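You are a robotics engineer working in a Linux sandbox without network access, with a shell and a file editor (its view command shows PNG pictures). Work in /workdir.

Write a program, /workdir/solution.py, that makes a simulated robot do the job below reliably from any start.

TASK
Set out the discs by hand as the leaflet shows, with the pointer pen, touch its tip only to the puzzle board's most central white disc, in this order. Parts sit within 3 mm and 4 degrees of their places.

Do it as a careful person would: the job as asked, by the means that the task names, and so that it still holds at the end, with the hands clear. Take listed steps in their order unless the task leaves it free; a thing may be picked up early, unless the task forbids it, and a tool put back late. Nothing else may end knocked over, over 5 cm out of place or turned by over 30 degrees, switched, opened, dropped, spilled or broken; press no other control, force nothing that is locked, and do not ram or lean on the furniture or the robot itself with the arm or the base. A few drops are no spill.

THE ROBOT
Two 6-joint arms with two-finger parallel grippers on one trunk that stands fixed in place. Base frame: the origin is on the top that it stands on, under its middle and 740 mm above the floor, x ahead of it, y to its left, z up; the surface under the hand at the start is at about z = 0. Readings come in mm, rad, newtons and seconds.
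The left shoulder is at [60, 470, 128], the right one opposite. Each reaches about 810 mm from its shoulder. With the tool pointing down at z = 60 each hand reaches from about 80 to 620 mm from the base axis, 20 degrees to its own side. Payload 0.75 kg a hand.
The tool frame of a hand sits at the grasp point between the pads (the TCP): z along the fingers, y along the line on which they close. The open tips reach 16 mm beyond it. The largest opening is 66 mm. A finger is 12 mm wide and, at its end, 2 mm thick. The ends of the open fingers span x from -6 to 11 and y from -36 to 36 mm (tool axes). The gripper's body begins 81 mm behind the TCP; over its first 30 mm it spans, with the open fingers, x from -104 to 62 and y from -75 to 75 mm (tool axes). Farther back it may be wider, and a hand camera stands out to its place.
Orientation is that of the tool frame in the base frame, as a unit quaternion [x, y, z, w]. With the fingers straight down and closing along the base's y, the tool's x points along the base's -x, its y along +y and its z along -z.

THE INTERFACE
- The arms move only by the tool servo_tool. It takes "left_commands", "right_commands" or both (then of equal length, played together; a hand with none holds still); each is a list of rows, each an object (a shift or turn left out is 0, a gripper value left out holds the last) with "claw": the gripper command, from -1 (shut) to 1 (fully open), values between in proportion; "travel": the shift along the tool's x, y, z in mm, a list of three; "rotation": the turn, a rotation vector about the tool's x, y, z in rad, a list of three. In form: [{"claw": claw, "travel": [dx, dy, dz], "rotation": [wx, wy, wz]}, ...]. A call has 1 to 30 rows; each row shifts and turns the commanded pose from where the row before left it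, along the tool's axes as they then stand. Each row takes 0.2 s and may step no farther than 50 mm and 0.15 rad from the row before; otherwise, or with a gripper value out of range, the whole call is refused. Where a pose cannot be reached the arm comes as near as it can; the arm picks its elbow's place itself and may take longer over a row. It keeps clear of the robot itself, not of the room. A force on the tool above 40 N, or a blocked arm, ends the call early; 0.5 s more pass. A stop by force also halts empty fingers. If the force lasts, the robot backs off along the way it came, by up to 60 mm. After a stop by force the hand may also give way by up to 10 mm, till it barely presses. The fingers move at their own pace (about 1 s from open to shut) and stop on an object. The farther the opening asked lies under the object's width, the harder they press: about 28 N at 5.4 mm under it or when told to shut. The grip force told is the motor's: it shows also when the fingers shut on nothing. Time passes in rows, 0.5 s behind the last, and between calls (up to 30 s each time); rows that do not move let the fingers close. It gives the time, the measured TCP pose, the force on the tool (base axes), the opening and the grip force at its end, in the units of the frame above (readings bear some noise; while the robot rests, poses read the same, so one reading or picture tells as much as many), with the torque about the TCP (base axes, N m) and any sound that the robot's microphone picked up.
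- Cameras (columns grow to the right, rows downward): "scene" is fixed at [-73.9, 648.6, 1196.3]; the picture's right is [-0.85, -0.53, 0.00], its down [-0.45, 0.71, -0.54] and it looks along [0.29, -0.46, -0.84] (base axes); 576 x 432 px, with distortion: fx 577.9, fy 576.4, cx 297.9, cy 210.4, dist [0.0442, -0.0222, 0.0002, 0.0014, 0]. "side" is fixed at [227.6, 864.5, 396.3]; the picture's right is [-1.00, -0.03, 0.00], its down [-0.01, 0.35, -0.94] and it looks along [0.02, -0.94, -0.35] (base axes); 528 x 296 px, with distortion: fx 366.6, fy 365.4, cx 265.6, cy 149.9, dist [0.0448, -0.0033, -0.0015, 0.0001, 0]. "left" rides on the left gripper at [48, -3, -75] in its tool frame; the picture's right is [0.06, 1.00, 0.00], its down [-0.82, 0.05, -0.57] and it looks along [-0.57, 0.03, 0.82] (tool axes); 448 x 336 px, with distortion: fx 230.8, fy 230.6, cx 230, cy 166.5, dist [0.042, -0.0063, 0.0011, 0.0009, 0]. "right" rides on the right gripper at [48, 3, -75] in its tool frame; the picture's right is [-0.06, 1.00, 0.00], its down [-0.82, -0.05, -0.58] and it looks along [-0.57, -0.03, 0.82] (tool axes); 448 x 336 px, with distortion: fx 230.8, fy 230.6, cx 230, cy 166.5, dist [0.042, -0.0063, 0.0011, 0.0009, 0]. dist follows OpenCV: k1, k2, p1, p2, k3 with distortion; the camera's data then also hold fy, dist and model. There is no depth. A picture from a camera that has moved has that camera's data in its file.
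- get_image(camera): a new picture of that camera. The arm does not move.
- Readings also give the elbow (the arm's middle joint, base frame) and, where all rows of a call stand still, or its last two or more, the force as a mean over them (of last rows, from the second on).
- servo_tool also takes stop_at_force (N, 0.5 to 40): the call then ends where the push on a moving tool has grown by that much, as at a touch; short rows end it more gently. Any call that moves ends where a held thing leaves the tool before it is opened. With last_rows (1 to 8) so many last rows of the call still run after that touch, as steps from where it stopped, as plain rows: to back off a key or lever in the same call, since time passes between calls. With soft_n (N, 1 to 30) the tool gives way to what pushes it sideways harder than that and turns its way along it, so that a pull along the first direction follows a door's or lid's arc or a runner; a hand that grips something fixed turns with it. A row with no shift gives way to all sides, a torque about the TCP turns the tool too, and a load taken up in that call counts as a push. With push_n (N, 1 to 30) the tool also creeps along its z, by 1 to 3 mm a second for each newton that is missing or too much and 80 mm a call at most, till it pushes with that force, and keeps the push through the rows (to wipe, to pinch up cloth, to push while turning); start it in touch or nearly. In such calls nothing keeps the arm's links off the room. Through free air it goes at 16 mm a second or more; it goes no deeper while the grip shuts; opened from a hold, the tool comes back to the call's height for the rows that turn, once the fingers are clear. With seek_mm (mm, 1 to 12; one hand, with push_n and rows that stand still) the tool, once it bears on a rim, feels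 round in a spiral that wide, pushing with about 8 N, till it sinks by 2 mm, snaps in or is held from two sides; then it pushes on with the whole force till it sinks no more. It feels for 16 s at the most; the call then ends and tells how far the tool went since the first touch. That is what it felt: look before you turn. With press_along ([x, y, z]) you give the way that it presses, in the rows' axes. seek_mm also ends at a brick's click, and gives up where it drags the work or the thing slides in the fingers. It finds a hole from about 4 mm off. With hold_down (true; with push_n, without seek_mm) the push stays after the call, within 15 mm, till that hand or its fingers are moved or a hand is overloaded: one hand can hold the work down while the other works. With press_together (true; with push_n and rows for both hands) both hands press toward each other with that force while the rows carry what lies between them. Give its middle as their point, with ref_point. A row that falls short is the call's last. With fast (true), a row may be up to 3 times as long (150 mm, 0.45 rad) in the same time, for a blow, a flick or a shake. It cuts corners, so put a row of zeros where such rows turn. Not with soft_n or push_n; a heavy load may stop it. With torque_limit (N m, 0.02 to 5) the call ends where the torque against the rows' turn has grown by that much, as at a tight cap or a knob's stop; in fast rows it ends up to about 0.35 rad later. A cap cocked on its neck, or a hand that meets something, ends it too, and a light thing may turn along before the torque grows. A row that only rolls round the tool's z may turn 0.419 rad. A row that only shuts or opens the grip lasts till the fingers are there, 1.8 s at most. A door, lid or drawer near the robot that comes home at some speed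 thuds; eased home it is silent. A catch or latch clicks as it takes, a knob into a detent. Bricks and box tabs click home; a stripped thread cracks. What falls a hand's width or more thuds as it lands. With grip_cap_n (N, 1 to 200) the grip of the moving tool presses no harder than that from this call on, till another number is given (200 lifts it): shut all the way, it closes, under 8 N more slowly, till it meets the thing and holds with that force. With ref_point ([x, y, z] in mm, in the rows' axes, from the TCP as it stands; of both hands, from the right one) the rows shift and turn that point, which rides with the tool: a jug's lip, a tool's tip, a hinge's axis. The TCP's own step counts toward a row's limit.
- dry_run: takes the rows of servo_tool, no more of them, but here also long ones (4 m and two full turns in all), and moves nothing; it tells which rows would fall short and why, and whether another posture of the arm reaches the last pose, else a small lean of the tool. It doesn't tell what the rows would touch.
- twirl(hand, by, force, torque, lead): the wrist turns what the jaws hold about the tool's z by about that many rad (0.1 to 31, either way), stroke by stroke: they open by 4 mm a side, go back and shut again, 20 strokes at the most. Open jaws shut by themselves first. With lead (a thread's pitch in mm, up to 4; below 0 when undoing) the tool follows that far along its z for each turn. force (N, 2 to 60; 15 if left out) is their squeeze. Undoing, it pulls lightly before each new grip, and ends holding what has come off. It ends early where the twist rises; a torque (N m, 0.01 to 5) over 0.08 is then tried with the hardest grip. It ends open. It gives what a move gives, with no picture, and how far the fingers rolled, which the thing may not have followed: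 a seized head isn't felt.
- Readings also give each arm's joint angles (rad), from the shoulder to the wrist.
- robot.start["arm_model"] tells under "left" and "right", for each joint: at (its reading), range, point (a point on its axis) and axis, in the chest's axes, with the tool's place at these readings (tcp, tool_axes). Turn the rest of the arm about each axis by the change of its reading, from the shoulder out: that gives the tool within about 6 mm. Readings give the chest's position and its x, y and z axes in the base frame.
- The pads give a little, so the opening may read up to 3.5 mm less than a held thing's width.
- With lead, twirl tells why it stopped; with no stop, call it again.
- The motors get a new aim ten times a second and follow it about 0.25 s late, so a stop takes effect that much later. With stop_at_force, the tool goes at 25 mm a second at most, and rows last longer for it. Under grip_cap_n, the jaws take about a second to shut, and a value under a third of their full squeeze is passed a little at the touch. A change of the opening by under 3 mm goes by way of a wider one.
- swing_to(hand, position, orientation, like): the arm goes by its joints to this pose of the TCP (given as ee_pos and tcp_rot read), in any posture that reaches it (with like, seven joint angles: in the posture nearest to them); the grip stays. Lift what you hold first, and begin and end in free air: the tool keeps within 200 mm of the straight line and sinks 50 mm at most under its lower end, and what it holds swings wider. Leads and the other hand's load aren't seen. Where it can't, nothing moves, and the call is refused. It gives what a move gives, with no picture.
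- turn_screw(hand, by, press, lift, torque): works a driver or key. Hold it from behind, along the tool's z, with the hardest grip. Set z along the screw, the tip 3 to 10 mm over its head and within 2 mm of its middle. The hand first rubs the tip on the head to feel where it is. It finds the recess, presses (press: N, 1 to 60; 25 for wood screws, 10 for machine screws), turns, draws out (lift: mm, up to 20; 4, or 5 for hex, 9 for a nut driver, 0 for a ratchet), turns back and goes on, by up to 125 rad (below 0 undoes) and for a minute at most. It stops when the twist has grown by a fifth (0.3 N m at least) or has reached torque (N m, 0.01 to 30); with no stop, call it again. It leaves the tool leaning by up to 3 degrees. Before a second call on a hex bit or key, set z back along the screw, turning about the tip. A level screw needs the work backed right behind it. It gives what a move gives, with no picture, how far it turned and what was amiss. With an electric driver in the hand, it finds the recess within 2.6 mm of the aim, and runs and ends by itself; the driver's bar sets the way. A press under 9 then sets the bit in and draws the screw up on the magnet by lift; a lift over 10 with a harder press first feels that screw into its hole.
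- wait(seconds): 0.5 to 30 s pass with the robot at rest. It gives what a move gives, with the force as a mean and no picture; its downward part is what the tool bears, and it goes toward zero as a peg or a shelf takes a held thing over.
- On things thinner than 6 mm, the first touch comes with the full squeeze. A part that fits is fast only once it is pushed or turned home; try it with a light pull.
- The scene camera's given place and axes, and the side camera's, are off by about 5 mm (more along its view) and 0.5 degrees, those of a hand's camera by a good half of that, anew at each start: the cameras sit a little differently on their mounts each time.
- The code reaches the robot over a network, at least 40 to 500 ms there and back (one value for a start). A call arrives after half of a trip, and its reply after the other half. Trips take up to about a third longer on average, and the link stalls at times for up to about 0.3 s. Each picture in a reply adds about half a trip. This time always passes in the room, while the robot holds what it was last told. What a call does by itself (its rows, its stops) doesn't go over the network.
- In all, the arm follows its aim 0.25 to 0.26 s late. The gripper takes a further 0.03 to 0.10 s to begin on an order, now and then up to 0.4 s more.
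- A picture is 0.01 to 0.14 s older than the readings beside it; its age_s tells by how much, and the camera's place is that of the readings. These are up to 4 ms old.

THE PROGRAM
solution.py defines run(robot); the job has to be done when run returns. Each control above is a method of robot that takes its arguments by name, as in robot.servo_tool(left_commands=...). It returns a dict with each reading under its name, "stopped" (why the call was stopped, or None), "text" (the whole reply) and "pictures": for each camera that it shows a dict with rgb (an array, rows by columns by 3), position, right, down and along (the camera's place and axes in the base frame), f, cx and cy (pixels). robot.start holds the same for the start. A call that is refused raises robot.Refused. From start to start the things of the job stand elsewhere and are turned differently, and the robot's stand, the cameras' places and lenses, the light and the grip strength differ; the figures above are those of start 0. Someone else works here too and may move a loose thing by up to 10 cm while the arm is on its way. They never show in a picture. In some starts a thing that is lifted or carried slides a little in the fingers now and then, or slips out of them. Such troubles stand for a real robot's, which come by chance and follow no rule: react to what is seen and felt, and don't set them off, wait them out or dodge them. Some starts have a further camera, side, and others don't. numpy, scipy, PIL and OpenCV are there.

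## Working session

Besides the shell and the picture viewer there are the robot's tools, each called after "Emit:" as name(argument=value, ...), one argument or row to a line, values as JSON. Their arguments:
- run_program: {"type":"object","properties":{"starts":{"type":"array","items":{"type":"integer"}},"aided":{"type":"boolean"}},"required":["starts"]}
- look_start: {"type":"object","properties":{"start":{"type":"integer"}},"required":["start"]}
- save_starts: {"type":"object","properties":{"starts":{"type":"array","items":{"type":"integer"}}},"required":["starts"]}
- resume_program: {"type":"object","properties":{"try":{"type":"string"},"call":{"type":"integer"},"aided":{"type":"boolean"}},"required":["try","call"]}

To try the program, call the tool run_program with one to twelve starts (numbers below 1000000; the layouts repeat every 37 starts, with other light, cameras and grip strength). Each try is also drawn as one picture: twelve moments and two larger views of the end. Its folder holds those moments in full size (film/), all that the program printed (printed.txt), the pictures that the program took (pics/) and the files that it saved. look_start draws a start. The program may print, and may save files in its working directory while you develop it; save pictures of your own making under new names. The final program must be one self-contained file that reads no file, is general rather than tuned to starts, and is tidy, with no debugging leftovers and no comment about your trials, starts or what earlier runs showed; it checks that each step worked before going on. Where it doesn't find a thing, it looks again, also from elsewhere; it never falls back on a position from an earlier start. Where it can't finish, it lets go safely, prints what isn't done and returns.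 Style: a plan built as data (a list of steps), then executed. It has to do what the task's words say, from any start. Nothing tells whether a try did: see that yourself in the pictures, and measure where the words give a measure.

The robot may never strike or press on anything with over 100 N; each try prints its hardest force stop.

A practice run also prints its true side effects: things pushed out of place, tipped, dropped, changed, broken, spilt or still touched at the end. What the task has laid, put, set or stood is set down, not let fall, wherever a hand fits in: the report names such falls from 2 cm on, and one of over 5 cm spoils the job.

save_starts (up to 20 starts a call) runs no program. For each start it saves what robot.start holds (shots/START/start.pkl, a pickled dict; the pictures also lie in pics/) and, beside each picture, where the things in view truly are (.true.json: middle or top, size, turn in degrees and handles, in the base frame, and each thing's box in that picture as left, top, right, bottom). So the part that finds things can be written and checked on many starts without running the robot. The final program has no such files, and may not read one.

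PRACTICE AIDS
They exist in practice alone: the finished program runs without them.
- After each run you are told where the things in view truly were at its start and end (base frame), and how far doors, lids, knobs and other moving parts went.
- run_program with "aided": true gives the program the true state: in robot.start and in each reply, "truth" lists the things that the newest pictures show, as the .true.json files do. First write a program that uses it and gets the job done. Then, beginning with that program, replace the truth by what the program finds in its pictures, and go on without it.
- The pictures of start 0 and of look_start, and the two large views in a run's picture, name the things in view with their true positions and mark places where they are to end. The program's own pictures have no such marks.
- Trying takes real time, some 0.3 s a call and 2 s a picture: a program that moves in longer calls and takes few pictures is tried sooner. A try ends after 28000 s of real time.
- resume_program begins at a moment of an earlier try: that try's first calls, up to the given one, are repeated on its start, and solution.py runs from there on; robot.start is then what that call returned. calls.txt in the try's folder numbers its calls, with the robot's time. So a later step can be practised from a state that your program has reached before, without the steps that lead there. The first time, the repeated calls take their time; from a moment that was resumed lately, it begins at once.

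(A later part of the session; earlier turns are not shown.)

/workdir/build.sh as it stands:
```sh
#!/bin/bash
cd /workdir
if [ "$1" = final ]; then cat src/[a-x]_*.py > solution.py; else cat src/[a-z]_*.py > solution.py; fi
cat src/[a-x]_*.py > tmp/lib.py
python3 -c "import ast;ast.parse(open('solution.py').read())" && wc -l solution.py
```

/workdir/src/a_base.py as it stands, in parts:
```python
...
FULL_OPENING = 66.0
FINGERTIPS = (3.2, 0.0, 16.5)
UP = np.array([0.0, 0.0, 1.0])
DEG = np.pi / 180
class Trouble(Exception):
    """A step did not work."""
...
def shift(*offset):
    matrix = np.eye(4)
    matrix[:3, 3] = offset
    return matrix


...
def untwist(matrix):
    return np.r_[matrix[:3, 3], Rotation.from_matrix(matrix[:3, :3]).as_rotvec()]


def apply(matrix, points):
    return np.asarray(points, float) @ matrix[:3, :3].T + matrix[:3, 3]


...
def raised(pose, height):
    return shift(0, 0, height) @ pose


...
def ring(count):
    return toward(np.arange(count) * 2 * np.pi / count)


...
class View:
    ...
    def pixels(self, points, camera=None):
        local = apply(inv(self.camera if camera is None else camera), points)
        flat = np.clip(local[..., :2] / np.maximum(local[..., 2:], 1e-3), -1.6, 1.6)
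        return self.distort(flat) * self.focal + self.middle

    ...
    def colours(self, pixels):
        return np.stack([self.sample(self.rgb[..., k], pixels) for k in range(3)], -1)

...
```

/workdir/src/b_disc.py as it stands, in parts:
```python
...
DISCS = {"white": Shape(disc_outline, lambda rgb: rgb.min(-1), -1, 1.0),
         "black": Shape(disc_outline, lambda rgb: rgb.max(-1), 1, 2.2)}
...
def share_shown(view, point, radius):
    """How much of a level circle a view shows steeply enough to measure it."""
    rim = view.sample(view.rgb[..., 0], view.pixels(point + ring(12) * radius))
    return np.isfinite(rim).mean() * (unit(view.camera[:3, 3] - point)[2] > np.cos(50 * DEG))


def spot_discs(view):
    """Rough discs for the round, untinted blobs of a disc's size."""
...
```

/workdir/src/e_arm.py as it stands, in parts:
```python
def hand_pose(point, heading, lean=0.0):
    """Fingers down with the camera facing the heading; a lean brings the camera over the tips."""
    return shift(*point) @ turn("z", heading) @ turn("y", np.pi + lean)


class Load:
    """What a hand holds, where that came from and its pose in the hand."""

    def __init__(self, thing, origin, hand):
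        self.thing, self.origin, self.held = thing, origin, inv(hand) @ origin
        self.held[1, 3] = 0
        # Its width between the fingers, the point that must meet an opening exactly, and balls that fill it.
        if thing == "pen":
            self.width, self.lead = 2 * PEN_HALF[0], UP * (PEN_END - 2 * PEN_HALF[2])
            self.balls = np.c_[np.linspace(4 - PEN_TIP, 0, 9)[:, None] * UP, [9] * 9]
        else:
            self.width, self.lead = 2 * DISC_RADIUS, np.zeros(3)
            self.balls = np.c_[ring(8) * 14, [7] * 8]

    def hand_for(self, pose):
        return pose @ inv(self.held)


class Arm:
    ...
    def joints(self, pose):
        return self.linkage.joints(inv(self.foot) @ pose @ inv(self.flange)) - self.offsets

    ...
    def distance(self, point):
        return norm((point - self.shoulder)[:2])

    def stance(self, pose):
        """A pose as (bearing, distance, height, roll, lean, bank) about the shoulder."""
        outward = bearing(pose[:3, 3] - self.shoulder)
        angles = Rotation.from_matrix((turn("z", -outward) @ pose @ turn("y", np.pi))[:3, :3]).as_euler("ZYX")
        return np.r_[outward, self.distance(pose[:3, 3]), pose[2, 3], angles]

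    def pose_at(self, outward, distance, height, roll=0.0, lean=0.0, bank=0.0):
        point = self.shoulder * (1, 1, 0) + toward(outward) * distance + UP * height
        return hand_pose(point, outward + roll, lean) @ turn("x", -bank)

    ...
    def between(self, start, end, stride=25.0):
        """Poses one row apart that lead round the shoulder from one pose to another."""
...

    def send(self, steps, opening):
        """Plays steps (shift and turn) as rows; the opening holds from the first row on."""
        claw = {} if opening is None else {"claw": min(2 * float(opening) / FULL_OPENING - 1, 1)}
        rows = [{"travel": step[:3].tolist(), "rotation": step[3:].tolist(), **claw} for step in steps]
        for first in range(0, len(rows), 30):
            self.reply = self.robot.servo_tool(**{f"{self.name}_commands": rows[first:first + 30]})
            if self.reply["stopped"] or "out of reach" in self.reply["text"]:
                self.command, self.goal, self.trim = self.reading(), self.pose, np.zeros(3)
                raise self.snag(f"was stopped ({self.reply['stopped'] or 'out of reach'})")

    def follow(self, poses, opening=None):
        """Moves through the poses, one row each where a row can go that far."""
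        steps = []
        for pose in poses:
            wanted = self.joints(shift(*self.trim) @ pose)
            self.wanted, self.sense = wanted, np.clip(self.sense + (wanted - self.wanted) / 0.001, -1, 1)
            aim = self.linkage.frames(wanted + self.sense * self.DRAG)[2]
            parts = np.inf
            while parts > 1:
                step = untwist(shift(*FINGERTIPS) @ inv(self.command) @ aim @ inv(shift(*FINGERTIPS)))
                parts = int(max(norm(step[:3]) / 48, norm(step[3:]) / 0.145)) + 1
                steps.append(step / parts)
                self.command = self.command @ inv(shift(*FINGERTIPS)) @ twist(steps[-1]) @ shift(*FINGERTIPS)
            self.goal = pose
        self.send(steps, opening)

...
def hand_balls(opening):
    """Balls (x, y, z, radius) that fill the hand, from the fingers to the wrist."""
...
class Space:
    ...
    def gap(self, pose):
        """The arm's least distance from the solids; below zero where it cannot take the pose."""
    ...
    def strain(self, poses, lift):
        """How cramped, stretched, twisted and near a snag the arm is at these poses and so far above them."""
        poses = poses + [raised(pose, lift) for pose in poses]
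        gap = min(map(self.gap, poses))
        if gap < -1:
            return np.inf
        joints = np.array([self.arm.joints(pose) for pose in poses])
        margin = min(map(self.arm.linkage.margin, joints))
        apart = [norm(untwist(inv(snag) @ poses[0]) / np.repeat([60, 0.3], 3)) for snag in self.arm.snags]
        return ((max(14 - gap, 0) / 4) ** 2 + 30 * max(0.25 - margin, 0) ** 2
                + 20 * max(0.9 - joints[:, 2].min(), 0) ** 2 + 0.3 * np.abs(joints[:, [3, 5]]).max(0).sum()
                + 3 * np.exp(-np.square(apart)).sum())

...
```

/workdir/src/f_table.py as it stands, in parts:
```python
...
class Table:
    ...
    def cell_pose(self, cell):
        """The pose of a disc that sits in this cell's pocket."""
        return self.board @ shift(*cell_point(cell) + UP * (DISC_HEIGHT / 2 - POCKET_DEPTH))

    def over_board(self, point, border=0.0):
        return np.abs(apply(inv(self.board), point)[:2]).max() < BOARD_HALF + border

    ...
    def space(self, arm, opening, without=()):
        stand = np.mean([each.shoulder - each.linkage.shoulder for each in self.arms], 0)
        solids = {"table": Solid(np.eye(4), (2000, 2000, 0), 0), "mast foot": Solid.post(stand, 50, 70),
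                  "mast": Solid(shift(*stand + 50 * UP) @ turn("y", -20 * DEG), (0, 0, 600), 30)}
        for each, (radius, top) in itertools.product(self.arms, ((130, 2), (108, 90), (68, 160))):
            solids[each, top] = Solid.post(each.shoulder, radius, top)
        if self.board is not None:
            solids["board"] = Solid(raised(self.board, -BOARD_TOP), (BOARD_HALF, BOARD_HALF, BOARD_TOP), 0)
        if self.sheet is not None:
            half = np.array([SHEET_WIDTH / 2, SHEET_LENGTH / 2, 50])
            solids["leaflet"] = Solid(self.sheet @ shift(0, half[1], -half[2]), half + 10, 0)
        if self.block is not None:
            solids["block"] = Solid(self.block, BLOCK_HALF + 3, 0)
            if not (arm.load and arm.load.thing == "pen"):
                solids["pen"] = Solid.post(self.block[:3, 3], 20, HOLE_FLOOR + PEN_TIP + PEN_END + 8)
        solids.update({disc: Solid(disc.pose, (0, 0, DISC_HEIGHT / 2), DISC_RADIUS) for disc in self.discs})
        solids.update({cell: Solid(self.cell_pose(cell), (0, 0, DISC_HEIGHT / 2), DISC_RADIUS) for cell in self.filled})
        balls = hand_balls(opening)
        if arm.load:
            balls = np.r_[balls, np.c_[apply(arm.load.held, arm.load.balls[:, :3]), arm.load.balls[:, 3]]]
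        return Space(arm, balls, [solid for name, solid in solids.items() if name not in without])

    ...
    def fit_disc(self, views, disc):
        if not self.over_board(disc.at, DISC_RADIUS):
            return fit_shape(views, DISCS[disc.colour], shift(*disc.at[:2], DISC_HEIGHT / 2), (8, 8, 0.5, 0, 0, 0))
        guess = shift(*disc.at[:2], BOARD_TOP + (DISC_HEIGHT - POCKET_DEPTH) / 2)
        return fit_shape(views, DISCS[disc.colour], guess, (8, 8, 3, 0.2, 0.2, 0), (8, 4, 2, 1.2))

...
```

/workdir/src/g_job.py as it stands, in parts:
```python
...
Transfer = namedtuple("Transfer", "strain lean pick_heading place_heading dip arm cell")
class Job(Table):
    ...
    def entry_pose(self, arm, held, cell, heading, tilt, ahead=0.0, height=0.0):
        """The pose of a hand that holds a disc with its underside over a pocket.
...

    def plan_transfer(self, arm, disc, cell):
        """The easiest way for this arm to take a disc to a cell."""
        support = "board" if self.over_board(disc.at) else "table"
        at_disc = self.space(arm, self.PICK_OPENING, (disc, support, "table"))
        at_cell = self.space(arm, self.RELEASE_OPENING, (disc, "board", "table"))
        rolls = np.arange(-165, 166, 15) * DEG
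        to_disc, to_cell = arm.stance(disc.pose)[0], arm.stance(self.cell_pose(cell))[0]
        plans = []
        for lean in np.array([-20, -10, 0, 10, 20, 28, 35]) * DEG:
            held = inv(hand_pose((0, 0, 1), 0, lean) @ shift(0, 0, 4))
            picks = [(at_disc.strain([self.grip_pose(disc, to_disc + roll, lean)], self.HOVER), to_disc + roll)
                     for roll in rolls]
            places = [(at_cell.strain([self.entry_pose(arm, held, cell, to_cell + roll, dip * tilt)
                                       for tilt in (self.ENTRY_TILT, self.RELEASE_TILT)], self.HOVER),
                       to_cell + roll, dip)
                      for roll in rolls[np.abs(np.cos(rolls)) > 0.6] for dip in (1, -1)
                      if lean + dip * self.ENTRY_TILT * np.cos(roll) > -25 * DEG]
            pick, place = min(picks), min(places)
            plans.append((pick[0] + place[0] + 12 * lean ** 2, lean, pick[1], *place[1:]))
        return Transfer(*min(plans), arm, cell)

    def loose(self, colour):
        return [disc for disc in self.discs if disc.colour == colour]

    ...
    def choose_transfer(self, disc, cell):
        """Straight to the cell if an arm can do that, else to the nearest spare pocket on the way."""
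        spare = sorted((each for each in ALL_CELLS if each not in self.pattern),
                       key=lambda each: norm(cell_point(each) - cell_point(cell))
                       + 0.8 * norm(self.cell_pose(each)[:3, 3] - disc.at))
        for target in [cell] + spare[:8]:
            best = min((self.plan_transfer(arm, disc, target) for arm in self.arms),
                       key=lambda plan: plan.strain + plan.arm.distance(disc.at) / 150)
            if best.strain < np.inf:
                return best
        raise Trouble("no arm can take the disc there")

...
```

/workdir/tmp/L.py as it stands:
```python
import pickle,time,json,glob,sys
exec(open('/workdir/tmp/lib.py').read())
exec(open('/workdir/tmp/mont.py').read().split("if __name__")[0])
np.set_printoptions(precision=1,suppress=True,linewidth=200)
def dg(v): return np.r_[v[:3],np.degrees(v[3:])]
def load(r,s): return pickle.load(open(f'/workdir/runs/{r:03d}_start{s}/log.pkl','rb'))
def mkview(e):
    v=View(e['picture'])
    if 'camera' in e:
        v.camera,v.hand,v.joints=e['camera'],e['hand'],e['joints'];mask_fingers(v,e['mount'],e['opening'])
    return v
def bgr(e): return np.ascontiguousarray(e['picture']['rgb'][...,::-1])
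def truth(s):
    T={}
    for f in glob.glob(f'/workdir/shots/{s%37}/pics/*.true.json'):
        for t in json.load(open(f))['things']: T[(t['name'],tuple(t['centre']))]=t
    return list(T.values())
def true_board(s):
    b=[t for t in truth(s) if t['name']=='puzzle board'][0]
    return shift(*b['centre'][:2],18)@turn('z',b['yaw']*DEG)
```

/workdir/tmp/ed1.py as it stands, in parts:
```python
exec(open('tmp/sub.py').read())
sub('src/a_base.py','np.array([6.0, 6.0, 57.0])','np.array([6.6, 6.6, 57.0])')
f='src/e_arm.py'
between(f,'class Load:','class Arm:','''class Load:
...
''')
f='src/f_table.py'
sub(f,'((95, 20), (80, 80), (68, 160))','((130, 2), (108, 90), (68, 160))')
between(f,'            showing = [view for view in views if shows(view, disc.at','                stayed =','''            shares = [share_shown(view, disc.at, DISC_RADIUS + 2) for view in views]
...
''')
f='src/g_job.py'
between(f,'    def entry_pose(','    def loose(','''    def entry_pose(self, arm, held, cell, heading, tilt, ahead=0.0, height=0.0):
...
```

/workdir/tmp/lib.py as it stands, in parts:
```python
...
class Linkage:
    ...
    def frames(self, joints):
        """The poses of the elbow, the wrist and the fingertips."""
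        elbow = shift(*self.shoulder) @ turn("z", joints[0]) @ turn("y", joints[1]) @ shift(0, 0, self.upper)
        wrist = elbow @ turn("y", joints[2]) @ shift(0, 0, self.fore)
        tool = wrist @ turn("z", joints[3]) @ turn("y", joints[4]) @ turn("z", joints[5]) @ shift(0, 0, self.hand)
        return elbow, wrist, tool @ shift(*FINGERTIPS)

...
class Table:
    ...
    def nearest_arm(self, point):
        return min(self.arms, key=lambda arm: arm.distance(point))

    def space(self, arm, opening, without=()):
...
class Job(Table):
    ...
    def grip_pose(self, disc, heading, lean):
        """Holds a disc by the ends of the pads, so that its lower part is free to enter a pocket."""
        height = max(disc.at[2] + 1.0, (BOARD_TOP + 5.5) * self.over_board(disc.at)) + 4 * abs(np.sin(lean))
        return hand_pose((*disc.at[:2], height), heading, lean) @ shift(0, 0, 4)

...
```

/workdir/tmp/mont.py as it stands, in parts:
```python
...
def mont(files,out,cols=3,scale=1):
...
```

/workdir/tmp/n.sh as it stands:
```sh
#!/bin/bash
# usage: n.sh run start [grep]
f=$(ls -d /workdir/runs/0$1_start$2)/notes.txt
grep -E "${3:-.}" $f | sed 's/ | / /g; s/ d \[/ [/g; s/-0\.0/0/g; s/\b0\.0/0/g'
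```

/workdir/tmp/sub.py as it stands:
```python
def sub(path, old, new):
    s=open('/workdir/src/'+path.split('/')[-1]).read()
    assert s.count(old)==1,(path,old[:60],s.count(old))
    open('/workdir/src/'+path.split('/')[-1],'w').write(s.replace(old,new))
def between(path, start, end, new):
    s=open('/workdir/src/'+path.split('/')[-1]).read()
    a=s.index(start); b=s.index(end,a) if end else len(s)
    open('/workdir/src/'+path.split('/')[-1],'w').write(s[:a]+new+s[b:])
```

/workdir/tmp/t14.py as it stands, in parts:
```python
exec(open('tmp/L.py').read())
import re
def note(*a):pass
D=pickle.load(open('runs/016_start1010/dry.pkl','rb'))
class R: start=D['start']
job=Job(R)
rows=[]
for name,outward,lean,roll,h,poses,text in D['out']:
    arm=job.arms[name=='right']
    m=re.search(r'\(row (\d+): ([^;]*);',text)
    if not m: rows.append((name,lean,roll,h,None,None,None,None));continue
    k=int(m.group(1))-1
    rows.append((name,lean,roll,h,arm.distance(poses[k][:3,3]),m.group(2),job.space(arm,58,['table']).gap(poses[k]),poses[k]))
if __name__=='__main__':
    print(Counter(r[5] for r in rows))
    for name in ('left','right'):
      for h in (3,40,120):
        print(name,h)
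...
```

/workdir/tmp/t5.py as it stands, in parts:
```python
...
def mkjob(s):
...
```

Emit:
run_program(
  starts=[1003,1011,1012,1020,1024,1030,1031,1032,1034,1007],
)

```text
start 1003: the program ran to its end; ended at 544 s after 409 calls; force stops 0; side effects: none; picture: runs/017_start1003/film.png
truly, at the start (base frame, mm): puzzle board middle [356.0, 98.0, 9.0], turned -91.0 degrees; puzzle disc middle [190.0, -177.0, 7.0], turned -104.0 degrees; puzzle disc middle [207.0, 393.0, 7.0], turned -170.0 degrees; puzzle disc middle [379.0, 440.0, 7.0], turned -72.0 degrees; puzzle disc middle [177.0, -311.0, 7.0], turned -46.0 degrees; puzzle disc middle [429.0, 353.0, 7.0], turned 93.0 degrees; puzzle disc middle [358.0, -200.0, 7.0], turned 6.0 degrees; puzzle disc middle [302.0, 492.0, 7.0], turned 21.0 degrees; pointer pen middle [354.0, -314.0, 76.0], turned -101.0 degrees; pen block middle [357.0, -309.0, 29.0], turned -101.0 degrees; leaflet middle [665.0, 78.0, 133.0], turned -88.0 degrees
truly, at the end (base frame, mm): puzzle board middle [356.0, 98.0, 9.0], turned -91.0 degrees; puzzle disc middle [384.0, 124.0, 19.0], turned 87.0 degrees; puzzle disc middle [328.0, 73.0, 19.0], turned 178.0 degrees; puzzle disc middle [439.0, 178.0, 19.0], turned -105.0 degrees; puzzle disc middle [328.0, 17.0, 19.0], turned -39.0 degrees; puzzle disc middle [437.0, 122.0, 19.0], turned 71.0 degrees; puzzle disc middle [382.0, 70.0, 19.0], turned -142.0 degrees; puzzle disc middle [329.0, 127.0, 19.0], turned -38.0 degrees; pointer pen middle [353.0, -312.0, 76.0], turned -100.0 degrees; pen block middle [356.0, -309.0, 29.0], turned -101.0 degrees
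Done.
calls 409 cpu 21

start 1011: the program ran to its end; ended at 605 s after 439 calls; force stops 0; side effects: none; picture: runs/017_start1011/film.png
truly, at the start (base frame, mm): puzzle board middle [347.0, -76.0, 9.0], turned -90.0 degrees; puzzle disc middle [254.0, -317.0, 7.0], turned -60.0 degrees; puzzle disc middle [186.0, 151.0, 7.0], turned -86.0 degrees; puzzle disc middle [436.0, 227.0, 7.0], turned -95.0 degrees; puzzle disc middle [339.0, -421.0, 7.0], turned -9.0 degrees; puzzle disc middle [451.0, 149.0, 7.0], turned -162.0 degrees; puzzle disc middle [385.0, -313.0, 7.0], turned 89.0 degrees; puzzle disc middle [223.0, 316.0, 7.0], turned 19.0 degrees; pointer pen middle [457.0, -320.0, 76.0], turned -84.0 degrees; pen block middle [458.0, -315.0, 29.0], turned -84.0 degrees
truly, at the end (base frame, mm): puzzle board middle [347.0, -76.0, 9.0], turned -90.0 degrees; puzzle disc middle [375.0, -51.0, 19.0], turned -46.0 degrees; puzzle disc middle [319.0, -103.0, 19.0], turned 112.0 degrees; puzzle disc middle [429.0, 5.0, 19.0], turned -115.0 degrees; puzzle disc middle [319.0, -158.0, 19.0], turned 32.0 degrees; puzzle disc middle [427.0, -50.0, 19.0], turned 94.0 degrees; puzzle disc middle [373.0, -105.0, 19.0], turned -8.0 degrees; puzzle disc middle [320.0, -49.0, 19.0], turned 13.0 degrees; pointer pen middle [460.0, -317.0, 76.0], turned -84.0 degrees; pen block middle [457.0, -315.0, 29.0], turned -84.0 degrees
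Done.
calls 439 cpu 21

start 1012: the program ran to its end; ended at 650 s after 458 calls; force stops 0; side effects: none; picture: runs/017_start1012/film.png
truly, at the start (base frame, mm): puzzle board middle [356.0, 90.0, 9.0], turned -91.0 degrees; puzzle disc middle [277.0, -189.0, 7.0], turned -67.0 degrees; puzzle disc middle [129.0, 288.0, 7.0], turned -110.0 degrees; puzzle disc middle [340.0, 418.0, 7.0], turned -77.0 degrees; puzzle disc middle [221.0, -311.0, 7.0], turned -52.0 degrees; puzzle disc middle [481.0, 341.0, 7.0], turned -119.0 degrees; puzzle disc middle [355.0, -186.0, 7.0], turned -148.0 degrees; puzzle disc middle [259.0, 344.0, 7.0], turned -87.0 degrees; pointer pen middle [497.0, -292.0, 76.0], turned -69.0 degrees; pen block middle [496.0, -287.0, 29.0], turned -69.0 degrees; leaflet middle [718.0, 30.0, 133.0], turned -91.0 degrees
truly, at the end (base frame, mm): puzzle board middle [356.0, 90.0, 9.0], turned -91.0 degrees; puzzle disc middle [383.0, 115.0, 19.0], turned 137.0 degrees; puzzle disc middle [329.0, 63.0, 19.0], turned -82.0 degrees; puzzle disc middle [437.0, 169.0, 19.0], turned -102.0 degrees; puzzle disc middle [327.0, 8.0, 19.0], turned -37.0 degrees; puzzle disc middle [438.0, 115.0, 19.0], turned -145.0 degrees; puzzle disc middle [382.0, 63.0, 19.0], turned 63.0 degrees; puzzle disc middle [330.0, 117.0, 19.0], turned -92.0 degrees; pointer pen middle [497.0, -291.0, 76.0], turned -69.0 degrees; pen block middle [492.0, -288.0, 29.0], turned -69.0 degrees
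Trying to set a black disc on d3: the right hand has not yet seated the disc.
Done.
calls 458 cpu 21

start 1020: the program ran to its end; ended at 604 s after 401 calls; force stops 0; side effects: none; picture: runs/017_start1020/film.png
truly, at the start (base frame, mm): puzzle board middle [355.0, 107.0, 9.0], turned -91.0 degrees; puzzle disc middle [136.0, -135.0, 7.0], turned -101.0 degrees; puzzle disc middle [61.0, 216.0, 7.0], turned -90.0 degrees; puzzle disc middle [370.0, 400.0, 7.0], turned -65.0 degrees; puzzle disc middle [173.0, -369.0, 7.0], turned -20.0 degrees; puzzle disc middle [296.0, 342.0, 7.0], turned -89.0 degrees; puzzle disc middle [206.0, -166.0, 7.0], turned -150.0 degrees; puzzle disc middle [196.0, 402.0, 7.0], turned 29.0 degrees; pointer pen middle [464.0, -234.0, 76.0], turned -63.0 degrees; pen block middle [463.0, -229.0, 29.0], turned -63.0 degrees; leaflet middle [667.0, 33.0, 133.0], turned -91.0 degrees
truly, at the end (base frame, mm): puzzle board middle [355.0, 107.0, 9.0], turned -91.0 degrees; puzzle disc middle [382.0, 133.0, 19.0], turned -65.0 degrees; puzzle disc middle [328.0, 81.0, 19.0], turned -41.0 degrees; puzzle disc middle [436.0, 186.0, 19.0], turned -86.0 degrees; puzzle disc middle [381.0, 79.0, 19.0], turned -168.0 degrees; puzzle disc middle [437.0, 132.0, 19.0], turned -102.0 degrees; puzzle disc middle [326.0, 26.0, 19.0], turned -153.0 degrees; puzzle disc middle [328.0, 134.0, 19.0], turned 17.0 degrees; pointer pen middle [465.0, -228.0, 76.0], turned -63.0 degrees; pen block middle [462.0, -229.0, 29.0], turned -63.0 degrees
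Done.
calls 401 cpu 20

start 1024: the program ran to its end; ended at 551 s after 430 calls; force stops 0; side effects: none; picture: runs/017_start1024/film.png
truly, at the start (base frame, mm): puzzle board middle [361.0, -18.0, 9.0], turned -90.0 degrees; puzzle disc middle [249.0, -246.0, 7.0], turned -70.0 degrees; puzzle disc middle [228.0, 235.0, 7.0], turned -150.0 degrees; puzzle disc middle [443.0, 358.0, 7.0], turned -55.0 degrees; puzzle disc middle [450.0, -457.0, 7.0], turned -16.0 degrees; puzzle disc middle [354.0, 209.0, 7.0], turned 6.0 degrees; puzzle disc middle [428.0, -280.0, 7.0], turned -162.0 degrees; puzzle disc middle [288.0, 362.0, 7.0], turned -23.0 degrees; pointer pen middle [265.0, -361.0, 76.0], turned -53.0 degrees; pen block middle [263.0, -356.0, 29.0], turned -53.0 degrees
truly, at the end (base frame, mm): puzzle board middle [361.0, -18.0, 9.0], turned -90.0 degrees; puzzle disc middle [388.0, 8.0, 19.0], turned -65.0 degrees; puzzle disc middle [334.0, 10.0, 19.0], turned -141.0 degrees; puzzle disc middle [443.0, 62.0, 19.0], turned -84.0 degrees; puzzle disc middle [333.0, -99.0, 19.0], turned 36.0 degrees; puzzle disc middle [443.0, 10.0, 19.0], turned -3.0 degrees; puzzle disc middle [387.0, -46.0, 19.0], turned -136.0 degrees; puzzle disc middle [334.0, -44.0, 19.0], turned -59.0 degrees; pointer pen middle [267.0, -359.0, 76.0], turned -54.0 degrees; pen block middle [261.0, -357.0, 29.0], turned -54.0 degrees
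Trying to set a black disc on d3: the disc is no longer where it lay.
Done.
calls 430 cpu 21

start 1030: the program ran to its end; ended at 594 s after 407 calls; force stops 0; side effects: none; picture: runs/017_start1030/film.png
truly, at the start (base frame, mm): puzzle board middle [396.0, -50.0, 9.0], turned -176.0 degrees; puzzle disc middle [213.0, -340.0, 7.0], turned -105.0 degrees; puzzle disc middle [237.0, 184.0, 7.0], turned -76.0 degrees; puzzle disc middle [469.0, 308.0, 7.0], turned -110.0 degrees; puzzle disc middle [254.0, -465.0, 7.0], turned 120.0 degrees; puzzle disc middle [406.0, 202.0, 7.0], turned 168.0 degrees; puzzle disc middle [395.0, -304.0, 7.0], turned -168.0 degrees; puzzle disc middle [333.0, 298.0, 7.0], turned 11.0 degrees; pointer pen middle [425.0, -386.0, 76.0], turned -75.0 degrees; pen block middle [426.0, -381.0, 29.0], turned -75.0 degrees
truly, at the end (base frame, mm): puzzle board middle [396.0, -50.0, 9.0], turned -176.0 degrees; puzzle disc middle [481.0, -125.0, 19.0], turned -106.0 degrees; puzzle disc middle [314.0, -27.0, 19.0], turned -63.0 degrees; puzzle disc middle [424.0, -76.0, 19.0], turned 20.0 degrees; puzzle disc middle [371.0, -79.0, 19.0], turned 172.0 degrees; puzzle disc middle [420.0, -21.0, 19.0], turned 153.0 degrees; puzzle disc middle [427.0, -129.0, 19.0], turned 164.0 degrees; puzzle disc middle [366.0, -24.0, 19.0], turned 1.0 degrees; pointer pen middle [428.0, -385.0, 76.0], turned -75.0 degrees; pen block middle [424.0, -381.0, 29.0], turned -75.0 degrees
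Done.
calls 407 cpu 20

start 1031: the program ran to its end; ended at 674 s after 415 calls; force stops 0; side effects: none; picture: runs/017_start1031/film.png
truly, at the start (base frame, mm): puzzle board middle [284.0, 43.0, 9.0], turned 4.0 degrees; puzzle disc middle [266.0, -283.0, 7.0], turned -116.0 degrees; puzzle disc middle [216.0, 289.0, 7.0], turned -137.0 degrees; puzzle disc middle [215.0, 363.0, 7.0], turned -67.0 degrees; puzzle disc middle [193.0, -272.0, 7.0], turned 77.0 degrees; puzzle disc middle [374.0, 303.0, 7.0], turned 0.0 degrees; puzzle disc middle [412.0, -218.0, 7.0], turned -108.0 degrees; puzzle disc middle [117.0, 329.0, 7.0], turned -83.0 degrees; pointer pen middle [392.0, -361.0, 76.0], turned -96.0 degrees; pen block middle [394.0, -356.0, 29.0], turned -96.0 degrees; leaflet middle [606.0, -40.0, 133.0], turned -94.0 degrees
truly, at the end (base frame, mm): puzzle board middle [284.0, 44.0, 9.0], turned 4.0 degrees; puzzle disc middle [255.0, 69.0, 19.0], turned -88.0 degrees; puzzle disc middle [308.0, 71.0, 19.0], turned -131.0 degrees; puzzle disc middle [197.0, 118.0, 19.0], turned -100.0 degrees; puzzle disc middle [258.0, 14.0, 19.0], turned 83.0 degrees; puzzle disc middle [366.0, 22.0, 19.0], turned 3.0 degrees; puzzle disc middle [312.0, 18.0, 19.0], turned -95.0 degrees; puzzle disc middle [252.0, 123.0, 19.0], turned -64.0 degrees; pointer pen middle [397.0, -356.0, 76.0], turned -96.0 degrees; pen block middle [394.0, -356.0, 29.0], turned -96.0 degrees
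Done.
calls 415 cpu 21

start 1032: the program ran to its end; ended at 590 s after 465 calls; force stops 0; side effects: none; picture: runs/017_start1032/film.png
truly, at the start (base frame, mm): puzzle board middle [337.0, 69.0, 9.0], turned -85.0 degrees; puzzle disc middle [184.0, -165.0, 7.0], turned -96.0 degrees; puzzle disc middle [88.0, 268.0, 7.0], turned 175.0 degrees; puzzle disc middle [162.0, 356.0, 7.0], turned -130.0 degrees; puzzle disc middle [223.0, -273.0, 7.0], turned 136.0 degrees; puzzle disc middle [446.0, 344.0, 7.0], turned -124.0 degrees; puzzle disc middle [291.0, -203.0, 7.0], turned 167.0 degrees; puzzle disc middle [82.0, 353.0, 7.0], turned -84.0 degrees; pointer pen middle [374.0, -293.0, 76.0], turned -60.0 degrees; pen block middle [373.0, -288.0, 29.0], turned -60.0 degrees; leaflet middle [655.0, 153.0, 133.0], turned -88.0 degrees
truly, at the end (base frame, mm): puzzle board middle [337.0, 69.0, 9.0], turned -85.0 degrees; puzzle disc middle [362.0, 98.0, 19.0], turned 93.0 degrees; puzzle disc middle [307.0, 93.0, 19.0], turned -144.0 degrees; puzzle disc middle [409.0, 157.0, 19.0], turned -123.0 degrees; puzzle disc middle [312.0, 39.0, 19.0], turned 133.0 degrees; puzzle disc middle [416.0, 103.0, 19.0], turned -152.0 degrees; puzzle disc middle [317.0, -14.0, 19.0], turned -166.0 degrees; puzzle disc middle [367.0, 44.0, 19.0], turned 71.0 degrees; pointer pen middle [371.0, -292.0, 76.0], turned -60.0 degrees; pen block middle [372.0, -288.0, 29.0], turned -60.0 degrees
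Trying to set a black disc on d3: the left hand has not yet seated the disc.
Trying to set a black disc on d3: the left hand has not yet seated the disc.
Done.
calls 465 cpu 22

start 1034: the program ran to its end; ended at 437 s after 336 calls; force stops 0; side effects: none; picture: runs/017_start1034/film.png
truly, at the start (base frame, mm): puzzle board middle [245.0, -80.0, 9.0], turned -89.0 degrees; puzzle disc middle [-3.0, -248.0, 7.0], turned -106.0 degrees; puzzle disc middle [156.0, 162.0, 7.0], turned -137.0 degrees; puzzle disc middle [224.0, 234.0, 7.0], turned -69.0 degrees; puzzle disc middle [208.0, -469.0, 7.0], turned 163.0 degrees; puzzle disc middle [235.0, 152.0, 7.0], turned -7.0 degrees; puzzle disc middle [218.0, -318.0, 7.0], turned 17.0 degrees; puzzle disc middle [28.0, 156.0, 7.0], turned 117.0 degrees; pointer pen middle [281.0, -435.0, 76.0], turned -83.0 degrees; pen block middle [282.0, -430.0, 29.0], turned -83.0 degrees; leaflet middle [560.0, -111.0, 133.0], turned -94.0 degrees
truly, at the end (base frame, mm): puzzle board middle [245.0, -80.0, 9.0], turned -89.0 degrees; puzzle disc middle [273.0, -52.0, 19.0], turned -151.0 degrees; puzzle disc middle [273.0, -105.0, 19.0], turned 15.0 degrees; puzzle disc middle [325.0, 3.0, 19.0], turned -72.0 degrees; puzzle disc middle [208.0, -469.0, 7.0], turned 163.0 degrees; puzzle disc middle [326.0, -51.0, 19.0], turned 5.0 degrees; puzzle disc middle [218.0, -108.0, 19.0], turned 25.0 degrees; puzzle disc middle [217.0, -53.0, 19.0], turned 170.0 degrees; pointer pen middle [281.0, -435.0, 76.0], turned -83.0 degrees; pen block middle [282.0, -430.0, 29.0], turned -83.0 degrees
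Trying to set a black disc on e4: no arm can take the disc there.
Trying to set a black disc on e4: no arm can take the disc there.
Trying to set a black disc on e4: no arm can take the disc there.
Trying to set a black disc on e4: no arm can take the disc there.
Trying to set a black disc on e4: no arm can take the disc there.
Trying to set a black disc on e4: no arm can take the disc there.
Trying to set a black disc on e4: no arm can take the disc there.
Not done: set a black disc on e4; check the pattern; take the pen; touch the white disc on c3; put the pen back; take the hands away.
calls 336 cpu 38

start 1007: the program ran to its end; ended at 516 s after 425 calls; force stops 0; side effects: none; picture: runs/017_start1007/film.png
truly, at the start (base frame, mm): puzzle board middle [292.0, -26.0, 9.0], turned -88.0 degrees; puzzle disc middle [118.0, -258.0, 7.0], turned -110.0 degrees; puzzle disc middle [40.0, 106.0, 7.0], turned 95.0 degrees; puzzle disc middle [211.0, 279.0, 7.0], turned -112.0 degrees; puzzle disc middle [271.0, -417.0, 7.0], turned 86.0 degrees; puzzle disc middle [347.0, 206.0, 7.0], turned -161.0 degrees; puzzle disc middle [301.0, -273.0, 7.0], turned -79.0 degrees; puzzle disc middle [-5.0, 209.0, 7.0], turned 167.0 degrees; pointer pen middle [386.0, -376.0, 76.0], turned -114.0 degrees; pen block middle [389.0, -372.0, 29.0], turned -114.0 degrees
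truly, at the end (base frame, mm): puzzle board middle [292.0, -26.0, 9.0], turned -88.0 degrees; puzzle disc middle [319.0, 1.0, 19.0], turned -126.0 degrees; puzzle disc middle [320.0, -52.0, 19.0], turned 124.0 degrees; puzzle disc middle [371.0, 59.0, 19.0], turned -114.0 degrees; puzzle disc middle [269.0, -108.0, 19.0], turned 159.0 degrees; puzzle disc middle [372.0, 5.0, 19.0], turned -159.0 degrees; puzzle disc middle [267.0, -54.0, 19.0], turned -72.0 degrees; puzzle disc middle [264.0, 1.0, 19.0], turned -127.0 degrees; pointer pen middle [392.0, -373.0, 76.0], turned -113.0 degrees; pen block middle [389.0, -372.0, 29.0], turned -113.0 degrees
Trying to set a black disc on d3: the left hand has not yet seated the disc.
Done.
calls 425 cpu 21
```

```bash
cd /workdir && sed -n 1,25p tmp/t5.py; for s in 1012 1032 1007 1024; do echo == $s; tmp/n.sh 17 $s '^(d3)' | cut -c1-300; done; for s in 1003 1011 1012 1020 1030; do tmp/n.sh 17 $s '^check' | sed 's/seat //g'; done
```

```text
exec(open('/workdir/tmp/L.py').read())
def note(*a):pass
class Rob:pass
def mkjob(s):
    r=Rob();r.start=pickle.load(open(f'/workdir/shots/{s}/start.pkl','rb'));job=Job(r);job.board=true_board(s)
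    for t in truth(s):
        if t['name']=='puzzle disc':job.discs.append(Disc('white' if t['tilt']>90 else 'black',shift(*t['centre'][:2],6.5)))
        if t['name']=='pen block':job.block=shift(*t['centre'])@turn('z',t['yaw']*DEG)
        if t['name']=='leaflet':job.sheet=shift(*t['centre'][:2],0)@turn('z',t['yaw']*DEG)@shift(0,-97,0)@turn('x',SHEET_SLOPE)
    job.pattern={(1,1):'white',(2,2):'white',(2,1):'black',(2,3):'black',(3,2):'black',(3,3):'black',(4,3):'black'}
    return job
if __name__=='__main__':
  for s in map(int,sys.argv[1:]):
    job=mkjob(s);out=[];t=time.time()
    for arm in job.arms:
        def follow(poses,opening=None,arm=arm):arm.goal=poses[-1];arm.path=poses
        arm.follow=follow;job.park(arm)
    for cell in job.pattern:
        disc=job.choose_disc(cell);arm=job.nearest_arm(disc.at)
        strain,lean,h1,h2,sign=job.plan_transfer(arm,disc,cell);z=0
        try:
            job.make_way(arm);g=job.grip_pose(disc,h1,lean);job.travel(arm,raised(g,36),58)
            held=inv(g)@disc.pose@turn('z',h1);job.discs.remove(disc)
            job.travel(arm,job.entry_pose(cell,h2,sign*13*DEG,-3.5,36)@inv(held),40,load=np.c_[apply(held, ring(8) * 14), [7] * 8])
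            z=max((p@held)[2,3] for p in arm.path)-6.5
== 1012
d3 right 2.42 [20.0 0 -165.0] -1 626 see [0.6 -0.3 0.2] 0.60 [-0.9 -0.3 -1.2] [-0.2 0.7 0.2] grip 38.40 board [0 -0.1 -0.3 0 -0.1 0] held [1.0 -0.2 1.8 0 0.1] 0.88 [1.1 -1.1 -0.5] [0.4 0.7 -0.2] level [-1.5 -1.0 2.8] seat [1.8 -0.7 2.3] 0.77 
d3 left 05 [0 0 0] -1 520 see [0.2 -0.1 0] 0.90 [-0.8 -3.4 3.1] [-1.5 0 -0.3] [0.6 0.5 0.5] grip 38.90 board [0 0.1 0 -0.1 0 -0.1] held [0.6 0.1 1.2 0.3 -7.7] 0.91 [-0.9 0.8 -1.0] [0.3 -1.1 0.6] [1.1 0 -0.9] level [-1.1 -1.1 0.7] seat [-0.8 0.2 0.2] 0.94 
== 1032
d3 left 11.27 [20.0 0 135.0] 1 523 see [-0.2 -0.4 0.2] 0.67 [0 0.6 -0.3] [-0.1 -0.2 -0.4] grip 38.40 board [-0.4 -0.3 -0.2 0 -0.1 0] held [0.5 0 1.9 0 -3.8] 1.06 [-0.7 0 -0.7] level [0.9 -2.4 3.4] seat [-1.9 -0.1 2.5] 0.87 
d3 left 05 [0 0 0] -1 522 see [0.3 -0.6 -0.1] 0.94 [0.5 -1.2 3.0] [-0.5 0.1 -1.1] grip 39.00 board [0.4 0.3 0.2 0 0 0] held [1.6 0.1 0.6 -0.5 0.9] 0.74 [-0.5 1.0 -1.5] [0.4 -0.2 -0.1] level [-1.1 -0.4 1.1] seat [-2.5 0.5 2.3] 0.97 
d3 left 0.43 [0 -30.0 -30.0] -1 523 see [-0.1 0.1 0.5] 0.92 [0.6 -2.5 3.9] [0.3 0.5 -0.1] grip 38.80 board [0.1 -0.1 -0.1 0 0 0] held [0.6 0.2 0.7 -0.4 0.6] 0.71 [0.6 -0.4 -1.0] level [0 1.0 2.2] seat [-0.1 -0.6 0.1] 0.97 block [-0.4 0.4] 0.98 
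== 1007
d3 left 0.52 [-10.0 0 0] -1 586 see [0.3 0.1 0.5] 1.00 [-1.2 -1.1 1.5] [0 -1.2 1.9] grip 38.70 board [-0.2 0.1 0 0 0 0] held [1.2 0 0.9 -0.4 -0.7] 1.06 [-0.6 0.4 -0.7] level [0.5 1.5 3.6] seat [4.0 0.9 2.3] 0.90 
d3 right 06 [0 0 0] -1 500 see [0.2 0.4 -0.4] 0.67 [1.1 0.3 3.4] [-0.4 0.3 0.2] grip 39.30 board [-0.3 -0.3 0 0 0.1 0] held [-0.3 -0.1 2.3 -0.3 -6.5] 0.82 [-1.1 -0.6 -1.0] [-0.5 0.5 -0.4] level [-1.4 1.0 2.3] seat [-0.7 0 0.1] 0.95 block [0.6 -0.1] 0.96 
== 1024
d3 right 0.42 [-10.0 0 0] -1 538 see [-4.5 -0.7 2.2] 0.23 block [0.3 0.4] 1.00 
d3 right 05 [0 0 0] -1 538 see [-0.7 0.1 0.3] 0.98 [1.4 -0.1 1.8] [-0.3 0.4 -1.0] grip 38.40 board [-0.1 0 -0.2 0 -0.1 0.1] held [0.3 -0.1 1.3 0.1 -0.9] 0.97 [1.3 0.3 -0.5] [1.1 -0.6 0.5] [1.1 2.0 2.3] level [-0.6 0.7 2.9] seat [-0.8 -0.7 0.2] 0.96 
check [-0.3 0.8 0.6] 0.95 [-0.8 -0.8 0.5] 0.76 [0.3 -0.4 1.2] 0.97 [-0.5 0.6 0.2] 0.72 [-0.3 -0.3 0.9] 0.85 [0.1 0.5 0.2] 0.80 [0.8 -0.6 1.1] 0.87 
check [0.5 0.9 1.6] 0.98 [-0.5 0.3 0] 0.89 [0.5 -1.1 1.8] 1.00 [0.1 0.7 0.6] 0.72 [-0.9 -0.8 0.6] 0.76 [-0.5 0.7 0.3] 0.72 [0 -0.7 1.3] 0.86 [0.6 1.0 0.3] 1.00 [0.6 -1.0 0.3] 1.00 [-0.1 -0.7 0] 0.87 
check [-0.8 -0.8 1.2] 0.96 [0.6 -1.0 0.4] 0.88 [-0.4 -0.6 1.5] 1.01 [0.3 0.5 0.5] 0.72 [-0.9 0.5 1.1] 0.91 [0.4 -0.1 0.2] 0.77 [-0.7 -0.4 1.0] 0.88 [-0.3 -0.5 0.4] 1.01 
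check [-0.9 -0.7 0.8] 0.98 [0.8 -1.0 0.4] 0.90 [0.7 -0.8 1.2] 0.98 [0.2 -0.4 0.3] 0.75 [-0.5 -0.8 1.0] 0.85 [0.8 0.2 0.3] 0.78 [-0.8 -0.7 0.6] 0.86 
check [-0.7 0.5 0.3] 1.07 [-0.3 -0.6 0] 0.85 [-1.0 -0.5 1.3] 0.99 [-0.6 -0.4 0.2] 0.96 [0.6 -0.8 0.3] 0.81 [-0.8 0.4 0.8] 0.84 [0.9 0.7 0.5] 0.73 [-0.9 -0.4 0.3] 0.92 
```

```bash
cd /workdir && cat > tmp/t19.py <<'E'
__name__='x'
exec(open('tmp/t5.py').read())
def detail(sp,pose):
    centres=apply(pose,sp.balls[:,:3])
    local=centres@sp.frames[:,:3,:3].transpose(0,2,1)+sp.frames[:,None,:3,3]
    b=np.maximum(np.abs(local)-sp.halves,0)
    g=np.hypot(np.maximum(norm(b[...,:2],axis=-1)-sp.roundings,0),b[...,2])-sp.balls[:,3]
    return g
job=mkjob(35);arm=job.arms[1]
disc=min(job.discs,key=lambda d:norm(d.at[:2]-(208,-469)))
for others in ([d for d in job.discs if d is not disc],):
    sp=job.space(arm,58,(disc,'table',*others))
    res=[]
    for lean in (-20,-10,0,10,20,28,35):
        for roll in range(-165,166,15):
          for bank in (0,):
            p=job.grip_pose(disc,arm.stance(disc.pose)[0]+roll*DEG,lean*DEG)
            g=np.minimum(detail(sp,p),detail(sp,raised(p,36)))
            o=np.argsort(g.min(1))[:2]
            res.append((round(g.min()),lean,roll,[(int(sp.roundings[k,0]),int(sp.halves[k,0,2]),sp.balls[g[k].argmin(),:3].round().tolist(),round(g[k].min())) for k in o]))
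    for r in sorted(res,reverse=True)[:10]:print(r)
for s in range(37):
    job=mkjob(s)
    for disc in job.discs:
        arm=job.nearest_arm(disc.at);sp=job.space(arm,58,(disc,'table'))
        best=max((min(sp.gap(p),sp.gap(raised(p,36))),lean,roll) for lean in (-20,-10,0,10,20,28,35) for roll in range(-165,166,15) for p in [job.grip_pose(disc,arm.stance(disc.pose)[0]+roll*DEG,lean*DEG)])
        if best[0]<12:print(s,disc.at,round(best[0]),best[1:])
E
python3 tmp/t19.py
```

```text
(-4, 35, -75, [(108, 90, [0.0, -44.0, -48.0], -4), (0, 32, [0.0, 38.0, -32.0], -2)])
(-5, 10, 60, [(108, 90, [0.0, 44.0, -66.0], -5), (20, 154, [-45.0, 0.0, -150.0], -3)])
(-5, 10, -15, [(20, 154, [0.0, 58.0, -118.0], -5), (108, 90, [48.0, 0.0, -97.0], 1)])
(-5, 0, -135, [(108, 90, [0.0, -41.0, -85.0], -5), (20, 154, [48.0, 0.0, -97.0], 1)])
(-5, -10, -120, [(108, 90, [0.0, -44.0, -66.0], -5), (20, 154, [0.0, 0.0, -145.0], -1)])
(-6, 28, -75, [(108, 90, [0.0, -44.0, -48.0], -6), (0, 32, [0.0, 38.0, -32.0], -3)])
(-9, 20, -75, [(108, 90, [0.0, -44.0, -66.0], -9), (0, 32, [0.0, 44.0, -48.0], -8)])
(-9, 10, 0, [(20, 154, [-45.0, 0.0, -150.0], -9), (108, 90, [48.0, 0.0, -97.0], 0)])
(-9, 0, -30, [(108, 90, [48.0, 0.0, -97.0], -9), (20, 154, [0.0, 58.0, -118.0], 0)])
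(-9, -20, 105, [(108, 90, [0.0, 44.0, -66.0], -9), (0, 32, [0.0, -44.0, -48.0], -8)])
1 [185.  488.    6.5] 3 (35, 15)
5 [183.  414.    6.5] 6 (35, 0)
11 [184.  432.    6.5] 3 (35, 0)
15 [  74.  -335.     6.5] 7 (35, 0)
18 [ 36.  336.    6.5] 7 (35, 0)
26 [ 129.  -354.     6.5] 6 (35, 0)
33 [ 82.  353.    6.5] 3 (35, 0)
35 [ 208.  -469.     6.5] -4 (35, -75)
```

```bash
cd /workdir && cat > tmp/t15.py <<'E'
__name__='x'
exec(open('tmp/t14.py').read())
from scipy.optimize import differential_evolution
P=[];S=[]
for name,lean,roll,h,d,why,g,pose in rows:
    if d and d<249 and roll<=135:
        arm=job.arms[name=='right'];st=arm.stance(pose);st[1]+=3
        P.append(shift(*-arm.shoulder*(1,1,0))@arm.pose_at(*st));S.append((lean,roll,h,name=='left'))
P=np.array(P);S=np.array(S)
B=hand_balls(66);w=np.einsum('nij,kj->nki',P[:,:3,:3],B[:,:3])+P[:,None,:3,3];R=norm(w[...,:2],axis=-1)
def gaps(v):
    return np.min([(np.hypot(np.maximum(R-r,0),np.maximum(w[...,2]-t,0))-B[:,3]).min(1)-m for r,t,m in np.reshape(v,(-1,3))],0)
def cost(v):
    g=gaps(v);return np.mean(g**2*np.where(g>0,3,1)*np.where((S[:,1]<=90),4,1))
for n in (1,2):
    f=differential_evolution(cost,[(0,130),(0,180),(0,100)]*n,seed=1,maxiter=150)
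    print(f.x,np.sqrt(f.fun),np.percentile(gaps(f.x),[0,5,50,95,100]))
    g=gaps(f.x)
for lean in (-20,-10,0,10,20,35): print(lean,*[np.round(g[(S[:,0]==lean)&(S[:,2]==h)&(S[:,3]==1)]) for h in (3,40,120)])
E
python3 tmp/t15.py
```

```text
[56.7 62.8 52.9] 17.608976214124993 [-28.8 -17.2  -0.9  14.5  20.1]
[  0.  154.9  42.1 112.3  77.3   0. ] 12.56634695176578 [-11.7  -9.4  -2.   12.1  17.2]
-20 [-11. -12.   9.   1.  12.] [-0.  1.  3. -4.  7.] [-1. -5. -7.]
-10 [-7. -6.  6. -6. 16.] [ 2.  0. -1. -2.  7.] []
0 [ 3.  1.  2. -7. 17.] [ 1. -4. -1. -2. 11.] []
10 [ 4.  1.  4. -6.  3.] [-2. -4. -1. -2. 10.] []
20 [-6. -6. -1. -5. -3.] [-1. -6. -3. -4. 14.] [0.]
35 [-7. -8. -4. -1.  5.] [ -0.  -5.  -4. -11.  -3.] [5.]
```

```bash
cd /workdir && cat > tmp/ed2.py <<'E'
exec(open('tmp/sub.py').read())
f='src/e_arm.py'
sub(f,'class Load:','''def tool_step(start, end):
    """The shift and turn of the tool that take its fingertips from one pose to another."""
    return untwist(shift(*FINGERTIPS) @ inv(start) @ end @ inv(shift(*FINGERTIPS)))


def as_rows(steps, opening=None):
    claw = {} if opening is None else {"claw": min(2 * float(opening) / FULL_OPENING - 1, 1)}
    return [{"travel": step[:3].tolist(), "rotation": step[3:].tolist(), **claw} for step in steps]


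class Load:''')
between(f,'''        claw = {} if opening is None else {"claw": min(2 * float(opening) / FULL_OPENING - 1, 1)}
        rows =''','        for first in range(0, len(rows), 30)','''        rows = as_rows(steps, opening)
''')
sub(f,'step = untwist(shift(*FINGERTIPS) @ inv(self.command) @ aim @ inv(shift(*FINGERTIPS)))','step = tool_step(self.command, aim)')
sub(f,'    def send(self','''    def may_come_down(self, pose):
        """Whether the robot, which keeps wide of its own feet, lets the hand come down to a pose."""
        stance = self.stance(pose) - (0, 3, 0, 0, 0, 0)
        if stance[1] > 260:
            return True
        aims = [self.linkage.frames(self.joints(raised(self.pose_at(*stance), height)))[2] for height in (200, 36, 18, 0)]
        rows = as_rows(map(tool_step, [self.command] + aims, aims))
        return "fall short" not in self.robot.dry_run(**{f"{self.name}_commands": rows})["text"]

    def send(self''')
sub(f,'if gap < -1:','if gap < -6:')
sub('f_table.py','((130, 2), (108, 90), (68, 160))','((95, 20), (80, 80), (68, 160))')
f='src/g_job.py'
between(f,'    def plan_transfer(','    def loose(','''    def transfers(self, arm, disc, cell):
        """The ways in which this arm could take a disc to a cell."""
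        support = "board" if self.over_board(disc.at) else "table"
        at_disc = self.space(arm, self.PICK_OPENING, (disc, support, "table"))
        at_cell = self.space(arm, self.RELEASE_OPENING, (disc, "board", "table"))
        rolls = np.arange(-165, 166, 15) * DEG
        to_disc, to_cell = arm.stance(disc.pose)[0], arm.stance(self.cell_pose(cell))[0]
        for lean in np.array([-20, -10, 0, 10, 20, 28, 35]) * DEG:
            held = inv(hand_pose((0, 0, 1), 0, lean) @ shift(0, 0, 4))
            placing, *entry = min((at_cell.strain([self.entry_pose(arm, held, cell, to_cell + roll, dip * tilt)
                                                   for tilt in (self.ENTRY_TILT, self.RELEASE_TILT)], self.HOVER),
                                   to_cell + roll, dip)
                                  for roll in rolls[np.abs(np.cos(rolls)) > 0.6] for dip in (1, -1)
                                  if lean + dip * self.ENTRY_TILT * np.cos(roll) > -25 * DEG)
            for heading in to_disc + rolls:
                strain = placing + at_disc.strain([self.grip_pose(disc, heading, lean)], self.HOVER)
                if strain < np.inf:
                    yield Transfer(strain + 12 * lean ** 2 + arm.distance(disc.at) / 150, lean, heading, *entry, arm, cell)

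''')
between(f,'            best = min((self.plan_transfer','        raise Trouble("no arm can','''            plans = [plan for arm in self.arms for plan in self.transfers(arm, disc, target)]
            for plan in sorted(plans, key=lambda each: each.strain):
                if plan.arm.may_come_down(self.grip_pose(disc, plan.pick_heading, plan.lean)):
                    return plan
''')
E
python3 tmp/ed2.py; ./build.sh; cat > tmp/t20.py <<'E'
__name__='x'
exec(open('tmp/t5.py').read())
ims=[];Q=[]
for r,s in ((15,1010),(17,1024),(17,1003),(17,1031),(17,1012),(17,1007)):
    d=load(r,s);job=mkjob(s%37);T=[x.at for x in job.discs];job.board=d['board']
    T+=[job.cell_pose(c)[:3,3] for c in job.pattern]
    for e in d['log']:
        if e['kind']=='look' and any(k in e['by'] for k in ('review','survey','inspect','set_disc/look_from','search')):
            v=mkview(e)
            for sp in spot_discs(v):
                if share_shown(v,sp.at,22)<.7:continue
                pose,q=job.fit_disc([v],sp)
                far=min(norm((pose[:3,3]-t)[:2]) for t in T)>22
                inner=v.colours(v.pixels(apply(pose,np.r_[ring(12)*14,ring(6)*7]+UP*6.5)));outer=v.colours(v.pixels(apply(pose,ring(24)*26)))
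                ch=DISCS[sp.colour].channel;c=DISCS[sp.colour].outward*(np.log(ch(outer)+12)-np.log(np.nanmedian(ch(inner))+12))
                if far and q>.55:
                    print(s,e['by'][-30:],sp.colour,pose[:3,3],round(q,2),np.nanmedian(inner,0),np.nanpercentile(c,[15,50]))
                    im=bgr(e).copy();cv2.circle(im,tuple(v.pixels(pose[None,:3,3])[0].astype(int).tolist()),25,(0,0,255),1);ims.append((q,im))
                elif not far and not job.over_board(sp.at):Q.append((q,np.nanpercentile(c,15),sp.colour=='black'))
Q=np.array(Q)
for k in (0,1):print(np.round(np.percentile(Q[Q[:,2]==k,:2],[0,2,10,50],axis=0).T,2).tolist())
mont([i for q,i in sorted(ims,key=lambda t:-t[0])[:3]],'tmp/a.png',3)
E
python3 tmp/t20.py
```

```text
1670 solution.py
1031 survey/<genexpr>/look_from black [107.5 218.4  21.1] 0.58 [41.8 41.1 45.5] [0.4 1.1]
[[0.73, 0.75, 0.94, 1.0], [0.33, 0.37, 0.43, 0.54]]
[[0.27, 0.5, 0.75, 0.98], [0.37, 0.71, 1.26, 1.85]]
```

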